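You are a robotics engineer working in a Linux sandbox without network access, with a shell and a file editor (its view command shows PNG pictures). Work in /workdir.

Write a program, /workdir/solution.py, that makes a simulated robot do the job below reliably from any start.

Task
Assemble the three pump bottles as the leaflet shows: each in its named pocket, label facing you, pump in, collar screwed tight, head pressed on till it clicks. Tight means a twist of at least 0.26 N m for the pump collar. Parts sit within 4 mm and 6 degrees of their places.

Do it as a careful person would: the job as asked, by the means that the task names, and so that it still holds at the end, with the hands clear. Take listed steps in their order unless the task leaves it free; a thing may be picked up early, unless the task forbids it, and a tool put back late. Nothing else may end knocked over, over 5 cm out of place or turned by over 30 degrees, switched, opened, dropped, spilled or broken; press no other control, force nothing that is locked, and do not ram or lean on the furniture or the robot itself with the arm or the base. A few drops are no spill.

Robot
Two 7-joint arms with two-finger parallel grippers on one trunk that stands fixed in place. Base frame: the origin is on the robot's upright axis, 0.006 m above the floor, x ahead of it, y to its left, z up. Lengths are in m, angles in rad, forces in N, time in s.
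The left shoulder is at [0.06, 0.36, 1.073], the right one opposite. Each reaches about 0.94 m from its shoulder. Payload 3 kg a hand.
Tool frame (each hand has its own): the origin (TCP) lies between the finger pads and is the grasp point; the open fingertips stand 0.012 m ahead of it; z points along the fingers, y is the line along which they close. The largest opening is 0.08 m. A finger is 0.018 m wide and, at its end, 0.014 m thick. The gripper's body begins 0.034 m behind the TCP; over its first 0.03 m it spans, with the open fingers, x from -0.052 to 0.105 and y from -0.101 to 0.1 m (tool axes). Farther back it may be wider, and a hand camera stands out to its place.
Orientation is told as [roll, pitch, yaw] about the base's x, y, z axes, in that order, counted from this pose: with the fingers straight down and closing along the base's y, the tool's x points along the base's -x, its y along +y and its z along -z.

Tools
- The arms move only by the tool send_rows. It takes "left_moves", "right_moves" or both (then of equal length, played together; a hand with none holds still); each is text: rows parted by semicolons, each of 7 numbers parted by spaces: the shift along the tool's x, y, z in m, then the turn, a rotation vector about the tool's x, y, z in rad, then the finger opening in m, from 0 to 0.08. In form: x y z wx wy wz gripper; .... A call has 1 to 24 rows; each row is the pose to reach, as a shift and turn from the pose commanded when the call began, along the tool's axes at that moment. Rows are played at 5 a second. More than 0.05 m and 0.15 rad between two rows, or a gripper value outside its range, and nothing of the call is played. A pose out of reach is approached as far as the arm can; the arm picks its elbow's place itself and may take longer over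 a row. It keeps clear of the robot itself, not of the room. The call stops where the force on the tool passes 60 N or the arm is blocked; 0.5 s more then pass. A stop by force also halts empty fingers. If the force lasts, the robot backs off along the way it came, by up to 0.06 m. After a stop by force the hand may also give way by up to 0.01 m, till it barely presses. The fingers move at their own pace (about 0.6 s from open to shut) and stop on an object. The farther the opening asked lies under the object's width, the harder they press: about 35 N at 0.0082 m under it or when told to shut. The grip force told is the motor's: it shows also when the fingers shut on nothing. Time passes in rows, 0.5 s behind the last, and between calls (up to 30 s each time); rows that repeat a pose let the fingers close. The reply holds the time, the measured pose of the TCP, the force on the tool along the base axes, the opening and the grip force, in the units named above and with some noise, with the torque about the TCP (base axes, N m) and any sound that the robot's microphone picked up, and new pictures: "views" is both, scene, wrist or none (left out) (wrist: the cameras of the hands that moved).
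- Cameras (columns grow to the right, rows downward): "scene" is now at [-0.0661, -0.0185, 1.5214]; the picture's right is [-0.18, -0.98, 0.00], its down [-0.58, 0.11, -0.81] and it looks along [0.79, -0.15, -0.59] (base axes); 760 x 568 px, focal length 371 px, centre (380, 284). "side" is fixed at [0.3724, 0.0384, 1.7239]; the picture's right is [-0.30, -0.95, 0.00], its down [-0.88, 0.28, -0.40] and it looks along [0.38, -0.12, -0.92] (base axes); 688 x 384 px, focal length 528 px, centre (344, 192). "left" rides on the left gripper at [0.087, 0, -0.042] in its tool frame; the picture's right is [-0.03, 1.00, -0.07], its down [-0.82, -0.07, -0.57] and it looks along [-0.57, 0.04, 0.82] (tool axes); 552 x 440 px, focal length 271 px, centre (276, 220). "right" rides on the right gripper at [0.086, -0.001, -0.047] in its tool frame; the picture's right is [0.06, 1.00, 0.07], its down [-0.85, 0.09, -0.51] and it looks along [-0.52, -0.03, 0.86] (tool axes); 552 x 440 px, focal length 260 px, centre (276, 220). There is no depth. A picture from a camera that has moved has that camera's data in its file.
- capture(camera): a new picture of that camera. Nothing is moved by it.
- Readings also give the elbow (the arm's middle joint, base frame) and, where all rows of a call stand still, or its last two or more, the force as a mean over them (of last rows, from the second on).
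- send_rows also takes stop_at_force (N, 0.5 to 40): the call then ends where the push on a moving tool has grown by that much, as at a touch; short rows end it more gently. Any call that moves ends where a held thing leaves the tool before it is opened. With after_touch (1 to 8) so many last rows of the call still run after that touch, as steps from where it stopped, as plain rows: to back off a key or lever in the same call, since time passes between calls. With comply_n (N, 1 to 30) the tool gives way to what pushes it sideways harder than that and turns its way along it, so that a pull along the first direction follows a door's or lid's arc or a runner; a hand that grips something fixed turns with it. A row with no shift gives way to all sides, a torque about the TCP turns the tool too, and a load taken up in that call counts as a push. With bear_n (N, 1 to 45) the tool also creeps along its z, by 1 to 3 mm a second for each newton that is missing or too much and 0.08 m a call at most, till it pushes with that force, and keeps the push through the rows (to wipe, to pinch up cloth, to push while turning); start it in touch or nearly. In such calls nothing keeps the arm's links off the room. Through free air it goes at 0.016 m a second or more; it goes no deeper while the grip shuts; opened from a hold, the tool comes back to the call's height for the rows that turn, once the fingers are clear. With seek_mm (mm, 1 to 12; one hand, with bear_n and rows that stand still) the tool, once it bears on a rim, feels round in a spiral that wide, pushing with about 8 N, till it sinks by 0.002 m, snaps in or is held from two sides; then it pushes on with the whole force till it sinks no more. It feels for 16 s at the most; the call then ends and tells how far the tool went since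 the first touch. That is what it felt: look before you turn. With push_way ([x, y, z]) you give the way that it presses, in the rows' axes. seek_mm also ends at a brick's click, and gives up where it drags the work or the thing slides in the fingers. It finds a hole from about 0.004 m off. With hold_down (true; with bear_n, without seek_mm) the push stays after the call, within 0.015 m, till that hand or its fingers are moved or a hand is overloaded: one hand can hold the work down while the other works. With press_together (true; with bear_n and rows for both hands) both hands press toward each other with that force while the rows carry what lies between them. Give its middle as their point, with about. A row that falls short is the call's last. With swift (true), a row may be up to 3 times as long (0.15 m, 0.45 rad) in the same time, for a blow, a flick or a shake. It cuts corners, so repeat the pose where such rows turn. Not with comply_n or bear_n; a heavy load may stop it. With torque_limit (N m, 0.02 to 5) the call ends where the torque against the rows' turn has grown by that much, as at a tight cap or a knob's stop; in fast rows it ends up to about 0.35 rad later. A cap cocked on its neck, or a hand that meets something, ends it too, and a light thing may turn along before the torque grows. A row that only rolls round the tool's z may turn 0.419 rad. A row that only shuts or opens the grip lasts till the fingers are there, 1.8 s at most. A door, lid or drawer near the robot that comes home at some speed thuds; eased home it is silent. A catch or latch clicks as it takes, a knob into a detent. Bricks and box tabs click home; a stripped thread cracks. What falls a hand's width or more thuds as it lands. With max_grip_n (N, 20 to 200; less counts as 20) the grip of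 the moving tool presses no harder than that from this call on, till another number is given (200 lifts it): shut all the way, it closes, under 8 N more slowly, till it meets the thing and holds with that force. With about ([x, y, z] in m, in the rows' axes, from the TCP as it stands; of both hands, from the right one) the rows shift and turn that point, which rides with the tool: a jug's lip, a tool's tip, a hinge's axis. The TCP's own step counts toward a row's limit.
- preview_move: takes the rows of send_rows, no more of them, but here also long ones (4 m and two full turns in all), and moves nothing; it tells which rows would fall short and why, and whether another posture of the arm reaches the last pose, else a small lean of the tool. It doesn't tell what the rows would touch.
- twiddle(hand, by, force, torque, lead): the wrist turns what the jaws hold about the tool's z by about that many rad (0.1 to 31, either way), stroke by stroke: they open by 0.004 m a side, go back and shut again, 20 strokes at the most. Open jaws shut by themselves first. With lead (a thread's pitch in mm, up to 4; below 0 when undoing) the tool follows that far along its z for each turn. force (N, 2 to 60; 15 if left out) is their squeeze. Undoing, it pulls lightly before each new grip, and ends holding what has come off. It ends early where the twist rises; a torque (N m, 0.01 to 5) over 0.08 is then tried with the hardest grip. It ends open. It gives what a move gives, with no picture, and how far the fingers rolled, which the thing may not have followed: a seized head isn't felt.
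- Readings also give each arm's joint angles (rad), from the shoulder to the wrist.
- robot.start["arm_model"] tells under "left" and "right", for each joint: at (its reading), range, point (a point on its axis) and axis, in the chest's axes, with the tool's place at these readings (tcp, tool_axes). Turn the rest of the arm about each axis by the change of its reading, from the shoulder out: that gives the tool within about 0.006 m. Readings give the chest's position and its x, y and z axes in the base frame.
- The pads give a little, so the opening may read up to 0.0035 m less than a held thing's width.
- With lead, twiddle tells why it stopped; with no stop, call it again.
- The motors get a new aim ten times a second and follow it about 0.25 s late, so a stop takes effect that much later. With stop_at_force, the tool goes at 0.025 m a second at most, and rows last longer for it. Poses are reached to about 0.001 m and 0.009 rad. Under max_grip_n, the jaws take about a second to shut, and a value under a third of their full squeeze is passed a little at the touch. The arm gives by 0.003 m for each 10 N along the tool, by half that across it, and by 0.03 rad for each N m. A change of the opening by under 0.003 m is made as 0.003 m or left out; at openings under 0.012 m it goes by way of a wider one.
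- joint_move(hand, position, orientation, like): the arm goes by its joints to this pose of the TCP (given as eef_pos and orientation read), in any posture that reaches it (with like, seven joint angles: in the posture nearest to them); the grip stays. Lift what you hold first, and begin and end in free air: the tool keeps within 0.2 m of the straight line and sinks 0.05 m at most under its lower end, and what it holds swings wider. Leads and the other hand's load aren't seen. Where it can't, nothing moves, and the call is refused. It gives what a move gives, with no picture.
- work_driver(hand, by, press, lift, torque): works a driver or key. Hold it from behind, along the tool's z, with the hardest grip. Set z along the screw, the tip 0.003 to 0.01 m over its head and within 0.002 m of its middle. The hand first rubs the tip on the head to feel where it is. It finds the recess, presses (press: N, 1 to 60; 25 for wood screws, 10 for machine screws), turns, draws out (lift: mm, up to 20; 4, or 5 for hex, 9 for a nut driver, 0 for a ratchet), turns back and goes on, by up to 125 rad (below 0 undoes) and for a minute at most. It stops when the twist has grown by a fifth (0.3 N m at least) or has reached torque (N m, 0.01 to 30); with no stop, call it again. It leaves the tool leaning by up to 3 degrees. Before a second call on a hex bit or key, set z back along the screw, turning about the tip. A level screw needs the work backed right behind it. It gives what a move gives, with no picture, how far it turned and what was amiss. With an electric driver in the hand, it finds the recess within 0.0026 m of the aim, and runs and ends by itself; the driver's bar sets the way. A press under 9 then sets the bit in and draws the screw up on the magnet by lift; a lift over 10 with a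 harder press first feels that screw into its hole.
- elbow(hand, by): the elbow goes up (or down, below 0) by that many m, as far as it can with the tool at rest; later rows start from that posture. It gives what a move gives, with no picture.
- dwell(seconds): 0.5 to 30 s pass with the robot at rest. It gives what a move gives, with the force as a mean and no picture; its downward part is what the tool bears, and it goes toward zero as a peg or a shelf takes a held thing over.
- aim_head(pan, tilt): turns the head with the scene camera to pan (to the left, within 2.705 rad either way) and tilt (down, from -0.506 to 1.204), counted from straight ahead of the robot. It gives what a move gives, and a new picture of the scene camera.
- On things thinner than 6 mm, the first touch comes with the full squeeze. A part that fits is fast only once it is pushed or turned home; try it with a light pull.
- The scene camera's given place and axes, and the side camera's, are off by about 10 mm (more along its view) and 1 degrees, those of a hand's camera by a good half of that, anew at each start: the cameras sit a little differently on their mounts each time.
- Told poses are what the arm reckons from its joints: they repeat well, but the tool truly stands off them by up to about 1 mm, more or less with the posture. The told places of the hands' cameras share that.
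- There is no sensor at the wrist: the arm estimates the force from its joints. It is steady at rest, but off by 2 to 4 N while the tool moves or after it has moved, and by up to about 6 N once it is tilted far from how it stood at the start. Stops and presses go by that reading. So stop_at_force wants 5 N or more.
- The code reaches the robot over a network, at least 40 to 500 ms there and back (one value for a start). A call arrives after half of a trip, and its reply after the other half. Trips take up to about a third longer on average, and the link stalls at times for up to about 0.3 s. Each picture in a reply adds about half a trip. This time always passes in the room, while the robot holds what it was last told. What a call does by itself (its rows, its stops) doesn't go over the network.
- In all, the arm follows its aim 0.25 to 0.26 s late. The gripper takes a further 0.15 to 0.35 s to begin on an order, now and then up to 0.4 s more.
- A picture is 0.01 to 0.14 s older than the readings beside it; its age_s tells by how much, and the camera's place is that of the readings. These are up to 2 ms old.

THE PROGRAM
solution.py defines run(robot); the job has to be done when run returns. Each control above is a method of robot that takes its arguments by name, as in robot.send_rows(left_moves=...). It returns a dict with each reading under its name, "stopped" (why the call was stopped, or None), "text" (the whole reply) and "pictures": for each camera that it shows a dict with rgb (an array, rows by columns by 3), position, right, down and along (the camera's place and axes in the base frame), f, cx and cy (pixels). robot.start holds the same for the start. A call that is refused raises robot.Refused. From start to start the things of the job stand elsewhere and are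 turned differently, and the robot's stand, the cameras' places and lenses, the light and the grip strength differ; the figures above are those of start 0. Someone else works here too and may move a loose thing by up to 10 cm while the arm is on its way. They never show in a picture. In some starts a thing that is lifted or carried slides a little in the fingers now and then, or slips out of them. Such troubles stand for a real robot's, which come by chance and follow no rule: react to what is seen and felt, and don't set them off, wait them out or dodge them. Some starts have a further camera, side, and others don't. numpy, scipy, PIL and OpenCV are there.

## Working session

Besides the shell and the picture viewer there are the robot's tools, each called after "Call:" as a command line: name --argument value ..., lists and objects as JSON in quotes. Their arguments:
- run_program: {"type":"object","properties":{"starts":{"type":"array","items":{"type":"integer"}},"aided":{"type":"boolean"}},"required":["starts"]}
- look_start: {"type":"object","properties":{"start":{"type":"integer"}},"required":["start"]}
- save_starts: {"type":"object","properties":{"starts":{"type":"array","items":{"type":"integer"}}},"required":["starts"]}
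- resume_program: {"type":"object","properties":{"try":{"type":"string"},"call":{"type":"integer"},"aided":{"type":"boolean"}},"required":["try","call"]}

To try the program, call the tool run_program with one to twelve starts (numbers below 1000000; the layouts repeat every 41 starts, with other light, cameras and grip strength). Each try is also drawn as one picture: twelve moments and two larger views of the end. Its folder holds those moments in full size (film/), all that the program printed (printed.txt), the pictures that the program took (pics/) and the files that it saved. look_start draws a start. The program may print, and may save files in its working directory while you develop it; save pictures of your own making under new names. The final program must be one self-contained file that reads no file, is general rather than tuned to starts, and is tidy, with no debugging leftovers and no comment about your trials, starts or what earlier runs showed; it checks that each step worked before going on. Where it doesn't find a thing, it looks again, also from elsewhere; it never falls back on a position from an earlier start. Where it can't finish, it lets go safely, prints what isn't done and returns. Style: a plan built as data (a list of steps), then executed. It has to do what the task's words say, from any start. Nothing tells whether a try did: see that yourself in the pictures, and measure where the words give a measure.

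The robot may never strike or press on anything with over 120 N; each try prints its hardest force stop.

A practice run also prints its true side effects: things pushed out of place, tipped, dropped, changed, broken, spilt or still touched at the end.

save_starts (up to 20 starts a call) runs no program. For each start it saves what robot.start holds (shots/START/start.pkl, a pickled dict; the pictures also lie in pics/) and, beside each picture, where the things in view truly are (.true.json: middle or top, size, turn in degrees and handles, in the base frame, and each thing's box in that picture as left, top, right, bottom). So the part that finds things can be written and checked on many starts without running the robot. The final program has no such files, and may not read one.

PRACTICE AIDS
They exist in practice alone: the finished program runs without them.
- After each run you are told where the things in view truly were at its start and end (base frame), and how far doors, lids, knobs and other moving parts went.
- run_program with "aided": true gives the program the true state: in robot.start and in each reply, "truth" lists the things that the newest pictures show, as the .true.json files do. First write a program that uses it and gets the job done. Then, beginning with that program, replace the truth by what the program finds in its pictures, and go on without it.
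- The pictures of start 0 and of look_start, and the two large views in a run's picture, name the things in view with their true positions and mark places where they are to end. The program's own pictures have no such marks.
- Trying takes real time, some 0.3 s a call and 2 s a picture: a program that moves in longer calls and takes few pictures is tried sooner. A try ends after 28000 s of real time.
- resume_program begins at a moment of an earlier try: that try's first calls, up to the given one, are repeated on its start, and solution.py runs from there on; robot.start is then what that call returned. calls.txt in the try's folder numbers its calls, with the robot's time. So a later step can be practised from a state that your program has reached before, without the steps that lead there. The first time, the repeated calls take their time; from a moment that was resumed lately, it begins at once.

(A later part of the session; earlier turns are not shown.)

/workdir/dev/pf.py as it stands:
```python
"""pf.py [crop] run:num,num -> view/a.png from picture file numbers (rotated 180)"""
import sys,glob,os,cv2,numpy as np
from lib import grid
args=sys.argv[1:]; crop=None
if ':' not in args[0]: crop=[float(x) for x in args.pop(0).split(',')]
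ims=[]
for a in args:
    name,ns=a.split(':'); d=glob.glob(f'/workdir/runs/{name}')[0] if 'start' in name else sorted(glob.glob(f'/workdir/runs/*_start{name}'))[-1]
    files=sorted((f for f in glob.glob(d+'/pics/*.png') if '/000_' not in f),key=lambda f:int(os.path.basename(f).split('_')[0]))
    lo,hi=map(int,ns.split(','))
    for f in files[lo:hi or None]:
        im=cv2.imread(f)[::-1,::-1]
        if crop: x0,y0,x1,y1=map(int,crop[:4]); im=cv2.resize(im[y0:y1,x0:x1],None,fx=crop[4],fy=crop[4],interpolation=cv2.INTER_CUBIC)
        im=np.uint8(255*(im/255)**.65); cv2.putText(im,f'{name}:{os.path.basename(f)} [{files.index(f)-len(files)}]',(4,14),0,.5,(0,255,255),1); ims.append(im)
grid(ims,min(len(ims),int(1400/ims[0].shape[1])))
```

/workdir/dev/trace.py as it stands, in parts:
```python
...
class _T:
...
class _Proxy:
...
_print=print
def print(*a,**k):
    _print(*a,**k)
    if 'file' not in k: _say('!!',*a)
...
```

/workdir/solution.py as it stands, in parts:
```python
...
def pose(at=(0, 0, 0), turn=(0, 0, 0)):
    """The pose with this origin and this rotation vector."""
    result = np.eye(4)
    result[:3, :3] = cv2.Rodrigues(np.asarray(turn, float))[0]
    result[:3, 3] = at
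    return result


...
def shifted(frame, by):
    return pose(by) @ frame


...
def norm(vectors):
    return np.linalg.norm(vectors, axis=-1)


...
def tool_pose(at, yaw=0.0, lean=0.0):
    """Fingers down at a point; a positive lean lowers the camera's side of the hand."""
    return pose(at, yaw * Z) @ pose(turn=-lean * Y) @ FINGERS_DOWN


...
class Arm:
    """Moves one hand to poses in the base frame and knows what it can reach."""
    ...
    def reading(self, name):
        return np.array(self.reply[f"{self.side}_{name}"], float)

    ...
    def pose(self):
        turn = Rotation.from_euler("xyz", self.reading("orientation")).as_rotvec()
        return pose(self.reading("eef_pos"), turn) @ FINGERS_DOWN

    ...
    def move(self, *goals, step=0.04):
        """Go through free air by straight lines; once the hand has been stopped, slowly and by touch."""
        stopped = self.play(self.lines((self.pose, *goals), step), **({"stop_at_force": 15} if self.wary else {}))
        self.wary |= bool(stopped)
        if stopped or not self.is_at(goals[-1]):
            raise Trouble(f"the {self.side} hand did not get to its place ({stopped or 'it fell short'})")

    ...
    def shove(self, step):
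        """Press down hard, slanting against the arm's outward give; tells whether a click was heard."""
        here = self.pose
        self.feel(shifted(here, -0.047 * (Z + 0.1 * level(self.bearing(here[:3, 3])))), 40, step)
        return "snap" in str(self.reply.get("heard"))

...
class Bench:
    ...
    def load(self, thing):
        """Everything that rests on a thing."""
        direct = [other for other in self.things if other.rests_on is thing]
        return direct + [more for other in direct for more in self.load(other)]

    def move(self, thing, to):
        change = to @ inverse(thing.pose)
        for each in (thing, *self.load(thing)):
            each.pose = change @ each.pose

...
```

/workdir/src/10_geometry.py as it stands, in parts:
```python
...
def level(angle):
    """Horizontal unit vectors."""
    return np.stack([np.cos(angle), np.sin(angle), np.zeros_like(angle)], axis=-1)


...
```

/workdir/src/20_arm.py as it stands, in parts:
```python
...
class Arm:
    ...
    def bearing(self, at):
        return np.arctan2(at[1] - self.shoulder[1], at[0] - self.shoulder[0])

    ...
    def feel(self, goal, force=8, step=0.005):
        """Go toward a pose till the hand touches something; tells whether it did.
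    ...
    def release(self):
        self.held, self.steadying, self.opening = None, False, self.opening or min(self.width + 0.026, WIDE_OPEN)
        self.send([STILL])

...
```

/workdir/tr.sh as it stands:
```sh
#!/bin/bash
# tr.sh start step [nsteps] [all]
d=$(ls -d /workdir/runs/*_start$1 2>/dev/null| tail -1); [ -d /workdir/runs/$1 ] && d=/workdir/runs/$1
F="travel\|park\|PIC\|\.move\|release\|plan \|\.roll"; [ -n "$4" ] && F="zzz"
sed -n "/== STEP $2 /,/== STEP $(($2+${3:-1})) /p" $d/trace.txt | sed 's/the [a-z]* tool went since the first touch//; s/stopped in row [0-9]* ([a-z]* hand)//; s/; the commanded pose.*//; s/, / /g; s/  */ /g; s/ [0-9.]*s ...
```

```bash
cd /workdir && for a in "047_start268 14" "050_start274 20" "055_start289 17" "060_start306 20" "047_start267 20"; do echo "#### $a"; ./tr.sh $a 2 | grep -E "inhand|touch|shove|pull|axis|press_head|!!|release" | cut -c1-170; done
```

```text
#### 047_start268 14
483 inhand third head 0.44 [ 0.1 -1.6 -0.5] [-0.1 -1.7 13.8] no truth
485 inhand third head 0.45 [ 0. 0.2 -0. ] [ 0. 0. -0.] no truth
488 700.0 r push_onto_stem.touch.feel [0.6324 0.1435 0.9152] [0.002 0.028 0.232] F [1.1 0.3 0.6] M 0.0 w 0.0221 42 TOUCH
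490 703.0 r push_onto_stem.touch.feel [0.634 0.1392 0.9137] [0.002 0.028 0.232] F [1.6 1.4 0.9] M 0.13 w 0.0221 43 TOUCH
491 706.7 r push_onto_stem.shove.feel [0.6331 0.1387 0.9134] [0.004 0.017 0.23] F [0.4 1.6 2.8] M -0.03 w 0.0221 43 TOUCH
492 709.4 r push_onto_stem.shove.feel [0.6333 0.139 0.9133] [0.003 0.019 0.23] F [2.0 -0.6 5.8] M -0.06 w 0.0221 43 TOUCH
 axis first collar 0.62 [-0. -0.1 2.2] -0.0 no truth
495 711.8 r push_onto_stem.pulls_along.feel [0.6331 0.1384 0.9136] [0.004 0.019 0.23] F [0.1 -0.5 0.0] M 0.07 w 0.0221 43
 axis third head 0.70 [ 0. -0. 7.6] 3.2 no truth
502 720.0 r press_head.feel [0.635 0.139 0.929] [-0.003 0.003 -0.012] F [-0.1 1.5 0.9] M 0.02 w 0.0 29 TOUCH
503 724.3 r press_head.shove.feel [0.6342 0.1386 0.9225] [0.007 -0.003 -0.012] F [2.4 0.4 2.0] M -0.02 w 0.0 29 heard: snap TOUCH
 axis third head 0.72 [-0. 0. 0.8] 2.6 no truth
#### 050_start274 20
523 inhand third head 0.52 [ 0. -0.7 0.1] [-0. -0. 0.] no truth
526 838.1 r push_onto_stem.touch.feel [0.5995 0.0399 0.9208] [0.007 0.0 -0.049] F [0.7 -1.0 1.0] M -0.09 w 0.0216 55 TOUCH
528 841.0 r push_onto_stem.touch.feel [0.5996 0.0357 0.9198] [-0.002 0.007 -0.049] F [0.2 -0.6 1.0] M -0.09 w 0.0216 56 TOUCH
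529 844.7 r push_onto_stem.shove.feel [0.6002 0.0357 0.919] [0.005 0.0 -0.049] F [0.0 0.4 2.4] M -0.14 w 0.0218 56 TOUCH
530 847.3 r push_onto_stem.shove.feel [0.6 0.0355 0.9185] [0.004 -0.002 -0.051] F [1.1 -0.8 3.4] M -0.05 w 0.0218 56 TOUCH
 axis first collar 0.73 [-0.1 -0.1 2.7] 0.0 no truth
533 850.1 r push_onto_stem.pulls_along.feel [0.5997 0.0351 0.9191] [0.004 0.0 -0.051] F [-0.2 0.6 0.2] M -0.11 w 0.0218 56
 axis third head 0.68 [-0. -0.1 8.1] 0.2 no truth
540 859.0 r press_head.feel [0.6004 0.0364 0.928] [-0.004 0.0 -0.042] F [1.2 -0.4 0.2] M -0.14 w 0.0 38 TOUCH
541 863.2 r press_head.shove.feel [0.6003 0.0354 0.9216] [0.005 -0.006 -0.042] F [-0.5 -0.1 2.3] M -0.11 w 0.0 40 heard: snap TOUCH
 axis third head 0.70 [-0. -0.2 0.9] -0.4 no truth
#### 055_start289 17
493 inhand first head 0.59 [ 0.1 -0.7 -0.7] [ 0. -0. -0.] no truth
496 872.8 r push_onto_stem.touch.feel [0.6615 -0.0297 0.9112] [0.002 0.098 0.464] F [-0.9 1.7 0.5] M 0.01 w 0.0222 50 TOUCH
498 876.3 r push_onto_stem.touch.feel [0.6624 -0.0336 0.9102] [0.005 0.094 0.459] F [-0.2 0.0 0.4] M -0.1 w 0.0222 50 TOUCH
499 879.9 r push_onto_stem.shove.feel [0.6631 -0.0335 0.9095] [0.005 0.087 0.457] F [-0.2 -0.8 2.7] M -0.14 w 0.0222 50 TOUCH
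500 882.8 r push_onto_stem.shove.feel [0.663 -0.0333 0.9088] [0.01 0.085 0.457] F [-0.5 -1.1 3.5] M -0.14 w 0.0222 50 TOUCH
 axis second collar 0.67 [-0.1 0.2 3.4] -0.0 no truth
503 886.1 r push_onto_stem.pulls_along.feel [0.6627 -0.0332 0.9088] [0.002 0.089 0.456] F [-0.3 0.5 0.0] M -0.2 w 0.0222 50
 axis first head 0.68 [-0.1 0.1 8. ] -0.6 no truth
510 896.5 r press_head.feel [0.6635 -0.034 0.9236] [0.0 0.002 -0.035] F [-0.8 0.8 0.7] M 0.04 w 0.0 35 TOUCH
511 900.8 r press_head.shove.feel [0.6635 -0.0345 0.9175] [0.009 -0.007 -0.035] F [-0.8 1.5 2.9] M -0.14 w 0.0 35 heard: snap TOUCH
 axis first head 0.69 [ 0. -0.1 1.6] -0.2 no truth
#### 060_start306 20
547 inhand third head 0.59 [-0.1 0.3 -0.6] [0. 0. 0.] no truth
550 998.6 r push_onto_stem.touch.feel [0.5838 0.0644 0.9231] [0.002 -0.201 0.559] F [-0.4 -0.3 -1.3] M -0.02 w 0.0221 68 TOUCH
552 1001.9 r push_onto_stem.touch.feel [0.5867 0.0606 0.9222] [0.001 -0.201 0.558] F [0.7 -0.5 -0.1] M 0.1 w 0.0221 68 TOUCH
553 1005.6 r push_onto_stem.shove.feel [0.5868 0.06 0.9214] [0.009 -0.213 0.558] F [-1.5 0.3 1.6] M 0.02 w 0.0223 68 TOUCH
554 1008.7 r push_onto_stem.shove.feel [0.5867 0.0603 0.9208] [0.009 -0.21 0.559] F [-1.1 -0.7 -0.5] M -0.02 w 0.0223 68 TOUCH
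 axis third collar 0.78 [-0.1 0.1 2.6] -0.0 no truth
557 1012.1 r push_onto_stem.pulls_along.feel [0.5858 0.0594 0.9212] [0.01 -0.21 0.558] F [-1.0 0.1 -0.2] M 0.01 w 0.0223 68
 axis third head 0.55 [-0. -0. 7.2] -3.5 no truth
564 1022.4 r press_head.feel [0.5868 0.0614 0.9308] [-0.002 0.004 0.052] F [-0.6 0.3 -1.3] M -0.11 w 0.0 48 TOUCH
565 1026.7 r press_head.shove.feel [0.5864 0.0612 0.9239] [0.003 -0.004 0.053] F [1.1 0.1 1.0] M 0.02 w 0.0 48 heard: snap TOUCH
 axis third head 0.68 [-0. -0. 0.3] -1.0 no truth
#### 047_start267 20
539 inhand third head 0.60 [0. 0.5 0.4] [-0. 0. -0.] no truth
543 898.9 r push_onto_stem.touch.feel [0.6589 -0.0541 0.9225] [0.0 -0.005 -0.021] F [-2.8 -2.8 -4.1] M 0.02 w 0.0231 32 TOUCH
545 901.7 r push_onto_stem.touch.feel [0.6594 -0.0586 0.9215] [0.008 -0.005 -0.021] F [-0.7 -2.4 -1.9] M 0.08 w 0.0231 32 TOUCH
546 905.3 r push_onto_stem.shove.feel [0.6598 -0.0593 0.919] [0.01 -0.011 -0.021] F [-0.1 -3.2 -4.1] M 0.05 w 0.0231 32 heard: snap TOUCH
 axis third head 0.69 [-0. -0.2 0.3] 1.1 no truth
553 914.1 r press_head.feel [0.6592 -0.0587 0.9228] [0.002 0.002 -0.021] F [-2.8 -4.0 3.7] M 0.02 w 0.0 23
554 917.6 r press_head.shove.feel [0.6607 -0.0582 0.9227] [0.004 -0.004 -0.021] F [-1.8 -2.5 0.1] M 0.06 w 0.0 23 TOUCH
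 axis third head 0.70 [-0. -0.1 -0. ] 0.6 no truth
```

```bash
cd /workdir && cat dev/x1.py | head -30; awk '{printf "%s:%s:%s ", $1,$2,substr($4,1,1)}' runs/061_start311/calls.txt | tr ' ' '\n' | sed -n '515,590p' | tr '\n' ' '; cd dev; python pf.py 150,20,400,300,1.8 061_start314:-3,0 061_start311:-13,-11
```

```text
def _peck(self):
    bench=self.bench; seat=Seat(self.bottle_at(1), pose(bench.scale*SEAT_HEIGHTS['head']*Z))
    for part in [p for p in bench.things if p.kind=='head']:
        if plan_transfer(bench,self.arms,part,seat): break
    arm=self.take(part,seat).arm; self.present(arm,seat)
    g=seat.pose@inverse(arm.held_pose); ax=unit(g[:3,0]*(1,1,0))
    for d in (-4,4,-3,3,-2.2,2.2,-1.5,1.5,-.8,.8,0):
        t=shifted(g,d*.001*ax); arm.move(shifted(t,.012*Z),step=.005); arm.feel(shifted(t,-.003*Z),6,.002)
        e=(arm.pose[:3,3]-g[:3,3])*1e3; _say('PECK',d,'x %.1f y %.1f z %.1f'%(e@ax,e@np.cross(Z,ax),e[2]),'snap' in arm.reply['text'])
        if 'snap' in arm.reply['text']: break
        arm.move(shifted(arm.pose,(.012-e[2]*.001)*Z),step=.005)
PLAN=PLAN[:3]+[s for s in PLAN[5:14] if s.arguments[-1]==1]+[Step('peck',_peck)]
ATTEMPTS=2
515:847.0:s 516:847.2:c 517:848.3:s 518:852.0:s 519:853.3:s 520:855.2:s 521:859.1:s 522:859.3:c 523:860.9:s 524:861.8:s 525:863.2:s 526:865.1:s 527:866.5:s 528:868.3:s 529:869.6:s 530:871.1:s 531:872.4:s 532:874.0:s 533:875.3:s 534:876.9:s 535:878.2:s 536:880.1:s 537:881.4:s 538:883.1:s 539:884.4:s 540:886.1:s 541:887.4:s 542:889.2:s 543:890.5:s 544:892.5:s 545:893.8:s 546:895.3:s 547:896.6:s 548:898.6:s 549:899.9:s 550:901.5:s 551:902.8:s 552:904.7:s 553:906.0:s 554:907.7:s 555:909.0:s 556:910.8:s 557:912.1:s 558:913.7:s 559:915.0:s 560:916.7:s 561:918.0:s 562:919.7:s 563:921.0:s 564:922.8:s 565:924.1:s 566:925.9:s 567:927.2:s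 568:929.0:s 569:931.1:s 570:932.8:s 571:938.0:s 572:940.9:s 573:941.1:c 574:943.4:s 575:944.9:s 576:946.0:s 577:946.2:c 578:948.5:s 579:949.8:s 580:950.9:s 581:951.1:c 582:953.3:s 583:954.4:s 584:955.7:s 585:955.9:c 586:960.4:s 587:962.0:s 588:962.2:c 589:965.9:s 590:967.7:j 
```

View /workdir/view/a.png

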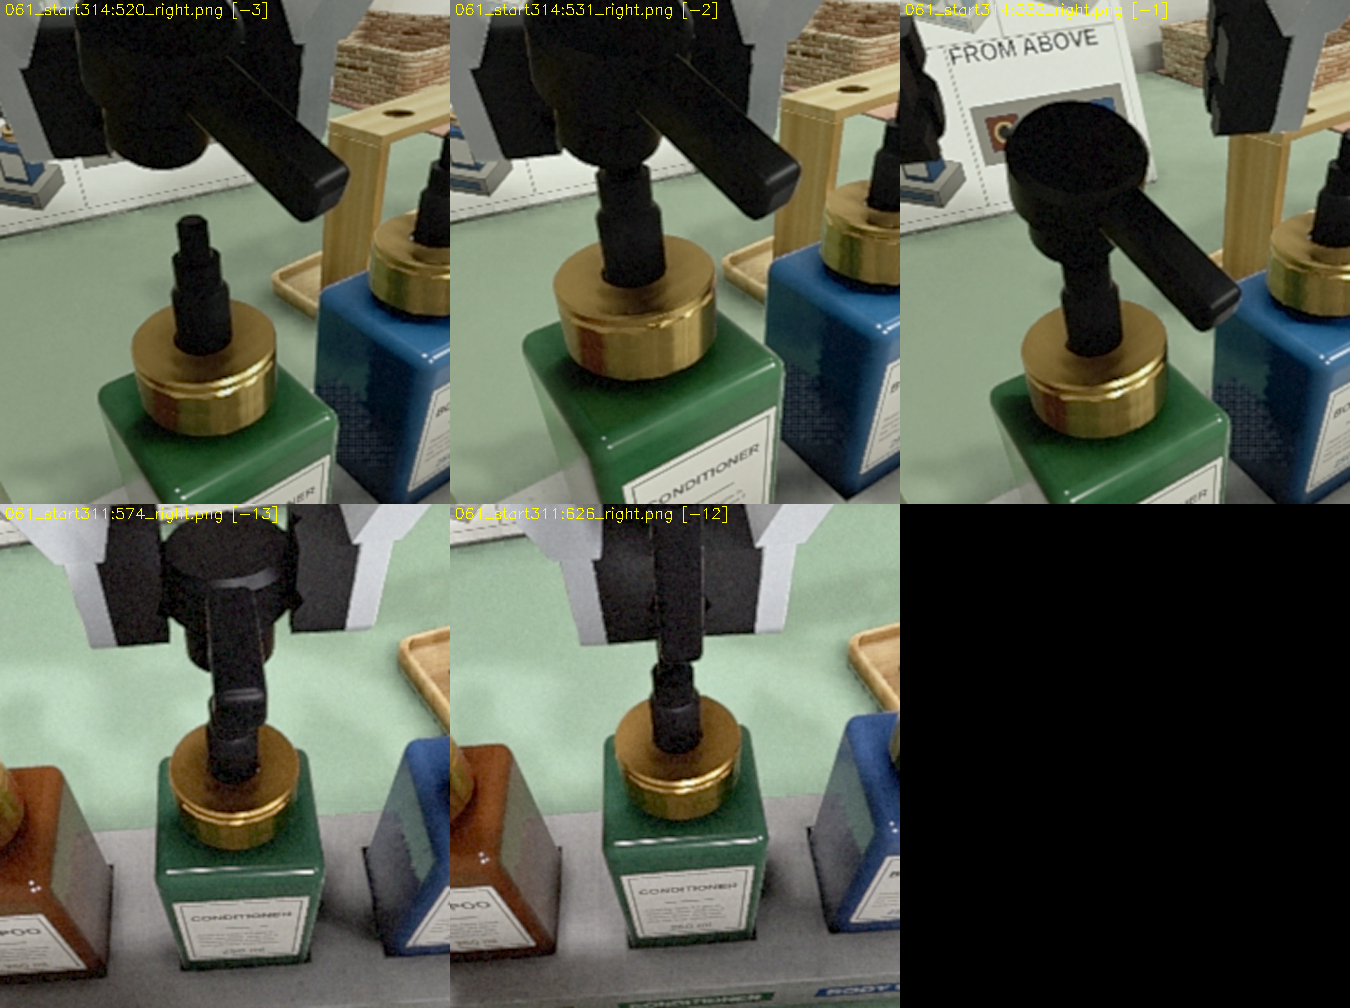

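```bash
cd /workdir && sed -n 1,175p src/20_arm.py
```

```text
# ---------------------------------------------------------------- one arm

WIDE_OPEN, STEP_DOWN = 0.08, 0.02
ROWS_PER_CALL, ROWS_TO_NOTICE_SLIP = 24, 4
STILL = (np.zeros(3), np.zeros(3))


class Arm:
    """Moves one hand to poses in the base frame and knows what it can reach."""

    def __init__(self, robot, side):
        self.robot, self.side, self.reply = robot, side, robot.start
        self.sign = 1 if side == "left" else -1
        self.home, self.gate = (tool_pose((ahead, 0.42 * self.sign, 1.1)) for ahead in (0.42, 0.56))
        self.opening = min(self.width, WIDE_OPEN)
        self.aim = self.pose
        self.held = self.held_pose = self.transfer = None
        self.wary = self.steadying = False

        model = robot.start["arm_model"][side]
        joints, tcp = np.array(model["point"]), np.array(model["tcp"])
        tool_z = np.array(model["tool_axes"])[2]
        self.shoulder = joints[0] + robot.start["chest position"]
        self.upper_arm = norm(joints[3] - joints[0])
        self.forearm = norm(joints[5] - joints[3])
        self.hand_length = (tcp - joints[5]) @ tool_z
        self.wrist_offset = norm(np.cross(tcp - joints[5], tool_z))
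        self.roll_middle = self.sign * np.mean(model["range"][6])
        self.roll_span = np.ptp(model["range"][6]) / 2

        self.told_mount = inverse(self.pose) @ camera_pose(robot.start["pictures"][side])
        self.mount_error = np.zeros(6)
        self.balance = None

    def reading(self, name):
        return np.array(self.reply[f"{self.side}_{name}"], float)

    @property
    def pose(self):
        turn = Rotation.from_euler("xyz", self.reading("orientation")).as_rotvec()
        return pose(self.reading("eef_pos"), turn) @ FINGERS_DOWN

    @property
    def width(self):
        return float(self.reading("width"))

    @property
    def twist(self):
        """The torque against a clockwise turn about the upright."""
        return self.reading("moment")[2]

    @property
    def mount(self):
        """The camera's pose in the tool frame."""
        return self.told_mount @ pose(self.mount_error[:3], self.mount_error[3:])

    def strain(self, poses):
        """How near tool poses are to the arm's limits, elbow up: 0 is easy, over 1 impossible."""
        tool_x, tool_y, tool_z, tcp = (poses[..., :3, column] for column in range(4))
        neck = tcp - self.hand_length * tool_z
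        toward = self.shoulder - neck
        wrist = neck + self.wrist_offset * unit(toward - dot(toward, tool_z)[..., None] * tool_z)
        span = norm(wrist - self.shoulder)
        along = unit(wrist - self.shoulder)
        ahead = (span ** 2 + self.upper_arm ** 2 - self.forearm ** 2) / (2 * span)
        rise = np.sqrt(np.maximum(self.upper_arm ** 2 - ahead ** 2, 0))
        elbow = self.shoulder + ahead[..., None] * along + rise[..., None] * unit(Z - along[..., 2:] * along)
        roll = np.arctan2(dot(elbow - neck, tool_y), dot(elbow - neck, tool_x))
        forearm = neck - elbow
        strains = [1 - (self.upper_arm + self.forearm - 0.004 - span) / 0.035,
                   1 - (span - 0.27) / 0.05,
                   1 - (self.roll_span - 0.25 - abs(wrap(roll - self.roll_middle))) / 0.6,
                   1 - (angle_between(forearm, tool_z) - 0.3) / 0.3,
                   1 - (2.0 - angle_between(np.cross(forearm, tool_z), np.cross(Z, forearm))) / 0.4,
                   1 - (1.3 - angle_between(tool_z, -Z)) / 0.4]
        return np.maximum(np.max(strains, axis=0), 0)

    def attitude(self, frame):
        """Split a tool pose into its tilt and its yaw, the yaw unwound into the wrist's range."""
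        tilt = swing(-Z, frame[:3, 2])
        yaw = yaw_of(pose(turn=-tilt) @ frame @ inverse(FINGERS_DOWN))
        middle = self.easy_yaw(frame[:3, 3])
        return tilt, middle + wrap(yaw - middle)

    def easy_yaw(self, at):
        """The yaw that leaves the wrist in the middle of its range."""
        return self.bearing(at) + self.roll_middle

    def bearing(self, at):
        return np.arctan2(at[1] - self.shoulder[1], at[0] - self.shoulder[0])

    def line(self, start, goal, step=0.04, turn=0.14):
        """Poses along a straight line, turning the way that the wrist allows."""
        (tilt0, yaw0), (tilt1, yaw1) = self.attitude(start), self.attitude(goal)
        shift = goal[:3, 3] - start[:3, 3]
        angle = np.hypot(abs(yaw1 - yaw0) + norm(np.cross(tilt0, tilt1)) / 2, norm(tilt1 - tilt0))
        count = max(1, int(np.ceil(max(norm(shift) / step, -shift[2] / STEP_DOWN, angle / turn))))
        return [pose(start[:3, 3] + part * shift, tilt0 + part * (tilt1 - tilt0))
                @ tool_pose((0, 0, 0), yaw0 + part * (yaw1 - yaw0))
                for part in np.arange(1, count + 1) / count]

    def lines(self, corners, step=0.04, turn=0.14):
        """Poses along straight lines, with a short rest at each corner."""
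        return [each for start, goal in zip(corners, corners[1:])
                for each in (*self.line(start, goal, step, turn), goal)][:-1]

    def send(self, rows, **options):
        """Play rows of (shift, turn) in the tool's axes; returns why they stopped, or None."""
        text = "; ".join(" ".join(f"{value:.5f}" for value in (*shift, *turn, self.opening))
                         for shift, turn in rows)
        try:
            self.reply = self.robot.send_rows(**{f"{self.side}_moves": text}, **options)
        except self.robot.Refused as refusal:
            raise Trouble(f"a move was refused ({refusal})") from refusal
        path = np.array([self.aim @ pose(*row) for row in (STILL, *rows)])
        self.follow_aim(pose(*rows[-1]), not self.reply["stopped"] and "bear_n" not in options)
        if self.held is not None:
            held = self.held
            held.pose = self.pose @ self.held_pose
            if self.width < 0.002 or self.reading("finger_force") < 3:
                reached = norm(path[:, :3, 3] - self.pose[:3, 3]).argmin()
                held.pose = path[max(reached - ROWS_TO_NOTICE_SLIP, 0)] @ self.held_pose
                self.held, held.lost = None, True
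                raise Trouble(f"the {held.name} slipped out of the fingers")
        return self.reply["stopped"]

    def follow_aim(self, played, as_asked):
        """Keep an estimate of the commanded pose, from which the next rows count."""
        error = inverse(self.pose) @ self.aim @ played
        trust = 0.6 * (as_asked and self.is_at(self.aim @ played))
        self.aim = self.pose @ pose(trust * ramp(norm(played[:3, 3]), 0.3, 0) * error[:3, 3], trust * turn_of(error))

    def play(self, poses, **options):
        while poses:
            back = inverse(self.aim)
            rows = [((back @ each)[:3, 3], turn_of(back @ each)) for each in poses[:ROWS_PER_CALL]]
            rows = rows[:1] + list(itertools.takewhile(lambda row: norm(row[1]) < 2.9, rows[1:]))
            poses = poses[len(rows):]
            stopped = self.send(rows, **options)
            if stopped:
                return stopped
        return None

    def is_at(self, goal, within=0.008):
        error = inverse(goal) @ self.pose
        return norm(error[:3, 3]) < within and norm(turn_of(error)) < 10 * within

    def move(self, *goals, step=0.04):
        """Go through free air by straight lines; once the hand has been stopped, slowly and by touch."""
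        stopped = self.play(self.lines((self.pose, *goals), step), **({"stop_at_force": 15} if self.wary else {}))
        self.wary |= bool(stopped)
        if stopped or not self.is_at(goals[-1]):
            raise Trouble(f"the {self.side} hand did not get to its place ({stopped or 'it fell short'})")

    def settle(self, goal):
        """Go to a pose nearby and take out what is left of the error."""
        for within in (0.0006, 0.0008, 0.001):
            if not self.is_at(goal, within):
                self.move(goal, step=0.01)

    def feel(self, goal, force=8, step=0.005):
        """Go toward a pose till the hand touches something; tells whether it did.

        The force estimate jumps as the arm sets off, so a light touch right at the start is tried again.
        """
        start = self.pose
        stopped = self.play(self.line(start, goal, step), stop_at_force=force)
        if stopped and force < 10 and self.is_at(start, 0.001):
            stopped = self.play(self.line(start, goal, step), stop_at_force=force)
        return bool(stopped)

    def reach(self, goal, name):
        """Bring the open fingers around a thing, by touch."""
```

```bash
cd /workdir && cat > dev/exlib.py <<'E'

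def _arms(robot):
    _T.f=_sys.stdout; R=_Proxy(robot); st=dict(robot.start); st['pictures']=dict(st.get('pictures',{}))
    for s in('left','right'):
        r=robot.capture(camera=s); st['pictures'].update(r['pictures'])
    st.update({k:v for k,v in robot.dwell(seconds=.5).items() if k!='pictures'})
    st.setdefault('arm_model',_MODEL); R.start=st
    A=Arm(R,'left'),Arm(R,'right')
    for a in A:
        if a.reading('finger_force')>5: a.opening=0.
    return A
def _tr(arm,names=('head','dip','collar'),near=.06):
    r=arm.robot.r.capture(camera=arm.side)
    for x in r['truth']:
        if any(n in x['name'] for n in names) and norm((x['centre']-arm.pose[:3,3])[:2])<near:
            _print('    T',x['name'][:11],np.round(x['centre'],4),x['yaw'],x['tilt'])
E
python - <<'E' >> dev/exlib.py
import pickle,glob,numpy as np
s=pickle.load(open(sorted(glob.glob('/workdir/shots/*/start.pkl'))[0],'rb'))
print('_MODEL=',{h:{k:np.array(v).tolist() for k,v in s['arm_model'][h].items()} for h in('left','right')})
E
cat > ex.sh <<'E'
#!/bin/bash
cd /workdir; cat src/*.py dev/trace.py dev/exlib.py $1 > solution.py; python -c "import solution"
E
chmod +x ex.sh; cat > dev/y1.py <<'E'
def run(robot):
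    A=_arms(robot); arm=min(A,key=lambda a:a.pose[2,3]); _print(arm.side,arm.pose[:3,3],arm.reading('orientation'))
    _tr(arm); _print(robot.capture(camera=arm.side)['truth'][-1])
    arm.shove(.002); _tr(arm)
    p=arm.pose; arm.move(shifted(p,.02*Z),step=.01); _tr(arm)
    arm.move(tool_pose(p[:3,3]+.02*Z,-1.4*arm.sign),step=.01); _tr(arm)
E
./ex.sh dev/y1.py
```

```text
(no output)
```

Call:
resume_program --try "061_start314" --call 488 --aided true

```text
start 314: the program ran to its end; ended at 858 s after 11 calls; force stops 0; side effects: none; picture: runs/063_start314/film.png
truly, at the start (base frame, m): stone bottle holder middle [0.758, 0.249, 0.748], turned 157.0 degrees; brown shampoo bottle middle [0.754, 0.548, 0.79], turned -31.0 degrees; pump with dip tube middle [0.761, -0.009, 0.809], turned 82.0 degrees; green conditioner bottle middle [0.649, 0.607, 0.79], turned 97.0 degrees; pump with dip tube middle [0.773, -0.078, 0.809], turned 144.0 degrees; blue body wash bottle middle [0.635, 0.461, 0.79], turned 97.0 degrees; pump with dip tube middle [0.785, -0.147, 0.809], turned -22.0 degrees; pump collar middle [0.713, -0.012, 0.743], turned -73.0 degrees; pump head middle [0.615, -0.044, 0.746], turned 25.0 degrees; pump collar middle [0.708, -0.074, 0.743], turned -36.0 degrees; pump head middle [0.645, -0.121, 0.746], turned -144.0 degrees; pump collar middle [0.733, -0.146, 0.743], turned 141.0 degrees; pump head middle [0.664, -0.168, 0.746], turned -47.0 degrees; pump tray middle [0.713, -0.088, 0.787], turned -80.0 degrees; bottle tray middle [0.709, 0.537, 0.739], turned -95.0 degrees
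truly, at the end (base frame, m): stone bottle holder middle [0.622, 0.164, 0.748], turned -83.0 degrees; brown shampoo bottle middle [0.613, 0.242, 0.794], turned -84.0 degrees; pump with dip tube middle [0.613, 0.242, 0.815], turned 94.0 degrees; green conditioner bottle middle [0.622, 0.164, 0.794], turned -84.0 degrees; pump with dip tube middle [0.622, 0.164, 0.815], turned 168.0 degrees; blue body wash bottle middle [0.631, 0.086, 0.794], turned -84.0 degrees; pump with dip tube middle [0.631, 0.086, 0.815], turned -9.0 degrees; pump collar middle [0.631, 0.086, 0.845], turned -41.0 degrees; pump head middle [0.615, -0.044, 0.746], turned 25.0 degrees; pump collar middle [0.613, 0.242, 0.845], turned -3.0 degrees; pump head middle [0.601, 0.241, 0.884], turned -83.0 degrees; pump collar middle [0.622, 0.164, 0.845], turned -114.0 degrees; pump head middle [0.607, 0.161, 0.882], turned -78.0 degrees; pump tray middle [0.713, -0.088, 0.787], turned -80.0 degrees; bottle tray middle [0.709, 0.537, 0.739], turned -95.0 degrees
right [0.6217 0.164  0.9149] [-0.003  0.     0.114]
    T pump with d [0.622 0.164 0.815] 168.0 0
    T pump collar [0.622 0.164 0.845] -114.0 0
    T pump head [0.606 0.162 0.884] -76.0 28
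{'name': 'bottle tray', 'centre': [0.709, 0.537, 0.739], 'size': [0.281, 0.233, 0.016], 'yaw': -95.0, 'tilt': 0, 'foot_top_z': [0.731, 0.747]}
1 853.0 r shove.feel [0.6223, 0.1648, 0.9131] [0.002, -0.011, 0.112] F [0.2, -0.7, 3.7] M -0.12 w 0.0 48 TOUCH
    T pump with d [0.622 0.164 0.815] 168.0 0
    T pump collar [0.622 0.164 0.845] -114.0 0
    T pump head [0.607 0.161 0.882] -78.0 35
2 854.7 r move [0.6226, 0.1635, 0.9317] [0.0, 0.002, 0.112] F [0.5, 0.0, -2.1] M -0.15 w 0.0 48
    T pump with d [0.622 0.164 0.815] 168.0 0
    T pump collar [0.622 0.164 0.845] -114.0 0
    T pump head [0.607 0.161 0.882] -78.0 35
3 857.8 r move [0.6226, 0.1645, 0.9327] [0.007, 0.007, 1.403] F [-0.4, -0.6, 1.7] M -0.04 w 0.0 48
    T pump with d [0.622 0.164 0.815] 168.0 0
    T pump collar [0.622 0.164 0.845] -114.0 0
    T pump head [0.607 0.161 0.882] -78.0 35
```

```bash
cd /workdir/dev && python pf.py 150,20,400,300,1.8 063_start314:-4,0; cd ..; cat > dev/y2.py <<'E'
def run(robot):
    A=_arms(robot); arm=min(A,key=lambda a:a.pose[2,3]); _print(arm.side,arm.pose[:3,3],arm.reading('orientation'),arm.width)
    _tr(arm)
    arm.shove(.002); _tr(arm,('head',))
    arm.shove(.003); _tr(arm,('head',))
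    arm.shove(.003); _tr(arm,('head',))
    p=arm.pose; arm.release(); _tr(arm,('head',)); arm.move(shifted(p,.018*Z),step=.01); _tr(arm,('head',))
    robot.dwell(seconds=8); _tr(arm,('head',))
E
./ex.sh dev/y2.py
```

```text
(no output)
```

View /workdir/view/a.png

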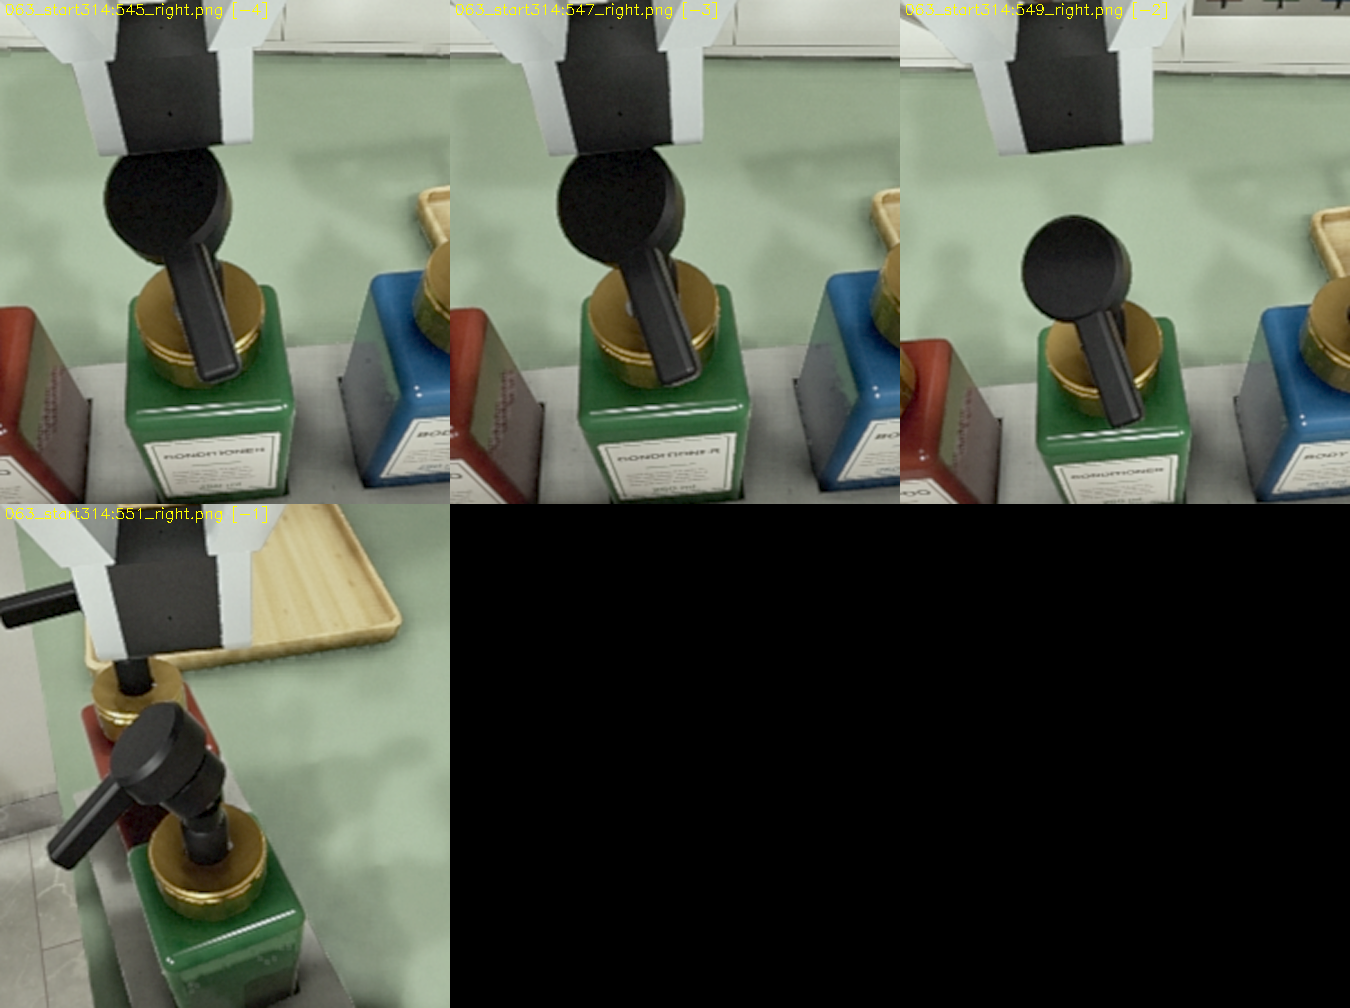

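Call:
resume_program --try "061_start314" --call 476 --aided true

```text
start 314: the program ran to its end; ended at 854 s after 16 calls; force stops 0; side effects: the hand isn't clear of pump head; picture: runs/064_start314/film.png
truly, at the start (base frame, m): stone bottle holder middle [0.758, 0.249, 0.748], turned 157.0 degrees; brown shampoo bottle middle [0.754, 0.548, 0.79], turned -31.0 degrees; pump with dip tube middle [0.761, -0.009, 0.809], turned 82.0 degrees; green conditioner bottle middle [0.649, 0.607, 0.79], turned 97.0 degrees; pump with dip tube middle [0.773, -0.078, 0.809], turned 144.0 degrees; blue body wash bottle middle [0.635, 0.461, 0.79], turned 97.0 degrees; pump with dip tube middle [0.785, -0.147, 0.809], turned -22.0 degrees; pump collar middle [0.713, -0.012, 0.743], turned -73.0 degrees; pump head middle [0.615, -0.044, 0.746], turned 25.0 degrees; pump collar middle [0.708, -0.074, 0.743], turned -36.0 degrees; pump head middle [0.645, -0.121, 0.746], turned -144.0 degrees; pump collar middle [0.733, -0.146, 0.743], turned 141.0 degrees; pump head middle [0.664, -0.168, 0.746], turned -47.0 degrees; pump tray middle [0.713, -0.088, 0.787], turned -80.0 degrees; bottle tray middle [0.709, 0.537, 0.739], turned -95.0 degrees
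truly, at the end (base frame, m): stone bottle holder middle [0.622, 0.164, 0.748], turned -83.0 degrees; brown shampoo bottle middle [0.613, 0.242, 0.794], turned -84.0 degrees; pump with dip tube middle [0.613, 0.242, 0.815], turned 94.0 degrees; green conditioner bottle middle [0.622, 0.164, 0.794], turned -83.0 degrees; pump with dip tube middle [0.622, 0.164, 0.815], turned 169.0 degrees; blue body wash bottle middle [0.631, 0.086, 0.794], turned -84.0 degrees; pump with dip tube middle [0.631, 0.086, 0.815], turned -9.0 degrees; pump collar middle [0.631, 0.086, 0.845], turned -41.0 degrees; pump head middle [0.615, -0.044, 0.746], turned 25.0 degrees; pump collar middle [0.613, 0.242, 0.845], turned -3.0 degrees; pump head middle [0.601, 0.241, 0.884], turned -83.0 degrees; pump collar middle [0.622, 0.164, 0.845], turned -113.0 degrees; pump head middle [0.606, 0.162, 0.885], turned -76.0 degrees; pump tray middle [0.713, -0.088, 0.787], turned -80.0 degrees; bottle tray middle [0.709, 0.537, 0.739], turned -95.0 degrees
right [0.6209 0.1631 0.8914] [ 0.003 -0.297 -0.379] 0.0225
    T pump with d [0.622 0.163 0.815] 168.0 0
    T pump collar [0.622 0.163 0.845] -114.0 0
    T pump head [0.604 0.163 0.886] -76.0 26
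1 833.6 r shove.feel [0.6213, 0.1636, 0.8914] [0.014, -0.305, -0.382] F [-0.2, -1.0, 2.0] M -0.13 w 0.0225 63 TOUCH
    T pump head [0.605 0.164 0.886] -76.0 26
2 836.8 r shove.feel [0.622, 0.1624, 0.8903] [0.012, -0.302, -0.381] F [0.1, -2.5, 2.1] M -0.12 w 0.0225 63 TOUCH
    T pump head [0.605 0.163 0.885] -76.0 26
3 840.0 r shove.feel [0.6225, 0.1624, 0.8899] [0.01, -0.297, -0.38] F [0.2, -2.0, 4.2] M -0.03 w 0.0225 63 TOUCH
    T pump head [0.606 0.163 0.885] -76.0 26
4 842.6 r release [0.6223, 0.1626, 0.8898] [0.01, -0.297, -0.38] F [-0.1, -0.1, 0.1] M -0.09 w 0.0485 0
    T pump head [0.606 0.162 0.885] -76.0 26
5 844.1 r move [0.6216, 0.1619, 0.9074] [0.004, -0.29, -0.379] F [1.8, 0.2, 1.6] M -0.17 w 0.0485 0
    T pump head [0.606 0.162 0.885] -76.0 26
    T pump head [0.606 0.162 0.885] -76.0 26
```

```bash
cd /workdir; cat > dev/y2.py <<'E'
def run(robot):
    A=_arms(robot); arm=min(A,key=lambda a:a.pose[2,3]); _print(arm.side,arm.pose[:3,3],arm.reading('orientation'),arm.width)
    _tr(arm)
    p=arm.pose
    for i in range(1,9):
        arm.feel(shifted(p,-.003*i*(Z+.1*level(arm.bearing(p[:3,3])))),40,.002); _tr(arm,('head','dip'))
E
./ex.sh dev/y2.py; sed -n '/    def spot(/,/    def read_label/p' src/40_bench.py
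```

```text
    def spot(self, thing, views, reach=0.012, stances=None, least=SEEN):
        """Look for a thing, with what rests on it, around where it is believed to be; tells whether it is there."""
        load = self.load(thing)
        for bottle in (other for other in load if other.rests_on is self.holder):
            self.move(bottle, thing.pose @ self.pocket(round(thing.to_own(bottle.at)[0] / POCKET_PITCH)))
        others = [other for other in self.things if other is not thing and other not in load and not other.lost]
        rivals = [other for other in others if other.kind == thing.kind]
        slack = STANDING * (1, 1, 1, 1, 1, thing.shape.period > 0 and thing.rests_on is not self.holder)
        whole, pivot = thing.joined(load), pose(views[0].tool[:3, 3] if load and views else thing.at)
        if stances:
            sightings = [seen for poses in stances for seen in search(
                whole, views, others, poses, reach, LYING if tilt_of(poses[0]) else slack, tries=6)]
        else:
            sightings = search(whole, views, others, [thing.pose], reach, slack, tries=1) + [
                fitted(whole, pivot @ pose(turn=turn * Z) @ inverse(pivot) @ thing.pose, views, others, slack)
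                for turn in ((0, 0.05, -0.05, 0.12, -0.12, 0.2, -0.2, 0.28, -0.28) if slack[5, 5] else (0,))]
            if thing.kind == "bottle" and slack[5, 5]:
                # A bottle's outline changes little with a small turn, so a turn has to show clearly.
                unturned = fitted(whole, thing.pose, views, others, slack * (1, 1, 1, 1, 1, 0))
                sightings = [unturned] + [seen for seen in sightings if seen.agreement > unturned.agreement + 0.035]
        for seen in best_first(sightings):
            thing.agreement = seen.agreement
            if seen.agreement < least:
                break
            if all(apart(seen.pose, rival.pose) > 0.019 * self.scale for rival in rivals):
                turn = 0 if seen.lying else yaw_of(inverse(thing.pose) @ seen.pose)
                self.move(thing, seen.pose @ pose(turn=(wrap(turn, whole.shape.period or 1e-6) - turn) * Z))
                thing.lost = False
                return True
        return False

    def spot_anywhere(self, thing, views, middle, reach):
        """Look for a thing that stands, or else has fallen over, on the table, on a tray or on the holder."""
        levels = ((0, TRAY_FLOOR), (POCKET_FLOOR, HOLDER_TOP))[:1 + (apart(middle, self.holder.pose) < 0.18)]
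        standing = [[middle @ upright(0, 0, floor * self.scale, yaw)
                     for floor in floors for yaw in thing.joined(self.load(thing)).shape.yaws()]
                    for floors in ([(0,)] if thing is self.holder else levels)]
        fallen = [[middle @ upright(0, 0, floor, yaw) @ thing.tipped(share) for yaw in np.arange(0, 2 * np.pi, 0.18)]
                  for floor, share in ((0.003, 1), (HOLDER_TOP, 1), (0.003, 0.75)) if thing.shape.tip]
        return (self.spot(thing, views, reach, standing, CLEARLY_SEEN if fallen else SEEN)
                or bool(fallen) and self.spot(thing, views, reach, standing + fallen))

    def refresh_tray(self, view):
        """Take the places of the rack and of the parts near the hand anew from a close picture."""
        things = [thing for thing in self.load(self.tray) if apart(thing.pose, view.tool) < 0.1]
        rack = self.tray.to_base([(x, RACK_LINE - 0.021, RACK_TOP + 0.001) for x in np.linspace(-0.1, 0.1, 9)])
        for thing in things + [self.tray] * bool(view.sees(rack, self.things).mean() > 0.4):
            seen = fitted(thing, thing.pose, [view], self.things, STANDING)
            if seen.agreement > 0.6:
                thing.pose = seen.pose

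    def spot_on_axis(self, part, frame, views):
        """The best sighting of a part at a pose or a little above it; a head may also be turned or cocked."""
        slack = ON_AXIS * (1, 1, 1, 1, 1, part.shape.period > 0)
        turns = (0, 0.2, -0.2, 0.4, -0.4, 0.6, -0.6) if part.shape is HEAD else (0,)
        sightings = [fitted(part, frame @ upright(0, 0, rise, turn), views, self.things, slack)
                     for rise in (-0.003, 0, 0.003, 0.006, 0.009) for turn in turns]
        if part.shape is HEAD and best_first(sightings)[0].agreement < SEEN:
            sightings += [fitted(part, frame @ pose(0.007 * Z, 0.25 * level(way)), views, self.things, COCKED)
                          for way in ALL_ROUND[::4]]
        return best_first(sightings)[0]

    def spot_in_hand(self, arm, view):
        """See whether the held part has slid between the fingers, or has turned.

        A collar is seen edge on, which tells too little of its distance from the camera.
        """
        part, tool = arm.held, arm.pose
        axes = linalg.block_diag(np.column_stack([tool[:3, :2], Z]), tool[:3, :3])
        axes[:3] += np.cross(axes[3:].T, part.at - tool[:3, 3]).T
        axes[:, 5] *= part.shape.period > 0
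        slid = [shifted(part.pose, -drop * Z) for drop in (0, 0.003, 0.006, 0.009)]
        pushed = [shifted(guess, 0.004 * side * tool[:3, 0])
                  for guess in slid[:3] for side in SIDES if part.shape is not COLLAR]
        turns = [angle * axis for angle in (0.12, -0.12, 0.26, -0.26) for axis in (Y, Z)[:1 + (part.shape.period > 0)]]
        turned = [tool @ pose(turn=turn) @ inverse(tool) @ guess for guess in slid[::2] for turn in turns]
        cases = ((slid, HELD_FIRM, 0), (pushed, HELD_PUSHED, 0.11), (turned, HELD_TURNED, 0.11))
        doubts = {fitted(part, guess, [view], self.things, axes @ slack): doubt
                  for guesses, slack, doubt in cases for guess in guesses}
        seen = max(doubts, key=lambda seen: seen.agreement - doubts[seen])
        part.agreement = seen.agreement
        if seen.agreement > SEEN:
            part.pose, arm.held_pose = seen.pose, inverse(tool) @ seen.pose

    def free_radius(self, spots, part):
        """For each spot, the horizontal distance to the nearest foot of anything but this part."""
        points = np.vstack([thing.to_base(thing.shape.points) for thing in self.things if thing is not part])
        return norm((spots[:, None] - points[points[:, 2] < self.table + 0.04])[..., :2]).min(axis=1)

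    def within_span(self, tool):
        """Whether a hand stays over the span of the work, beside which a wall may stand."""
        return all((side * carry(tool, HAND_CORNERS)[:, 1]).max()
                   < max(0.57, *(side * thing.at[1] + 0.14 for thing in self.things)) for side in SIDES)

    def clearance_of(self, arm, poses):
        held = arm.held and replace(arm.held, pose=arm.held_pose)
        return self.clearance(poses, max(arm.opening, arm.width), (arm.held,), held).min()

    def clearance(self, poses, opening, ignored=(), held=None):
        """For each tool pose, the least distance of the hand and of what it holds from everything else."""
        points = np.vstack([self.backdrop] + [thing.to_base(thing.shape.points)
                                              for thing in self.things if thing not in ignored])
        bodies = [(pose(), 1.0, (*HAND_BODY, *fingers_at(round(opening, 3))))]
        if held is not None:
            bodies.append((held.pose, held.scale, held.shape.prisms))
        poses = np.asarray(poses)
        points = points[cdist(poses[:, :3, 3], points).min(axis=0) < 0.29]
        lowest = (poses[:, 2, :3] @ HAND_CORNERS.T).min(axis=1) + poses[:, 2, 3]
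        gaps = np.minimum(0.05, 0.008 + lowest - self.table - TRAY_FLOOR)
        for offset, scale, prisms in bodies:
            centres = scale * np.array([prism.centre for prism in prisms])
            radii = scale * np.array([prism.radius for prism in prisms])
            for index, frame in enumerate(poses @ offset):
                for prism, close in zip(prisms, cdist(carry(frame, centres), points) < radii[:, None] + 0.025):
                    if close.any():
                        own = (points[close] - frame[:3, 3]) @ frame[:3, :3] / scale
                        gaps[index] = min(gaps[index], scale * prism.distance(own).min())
        return gaps
```

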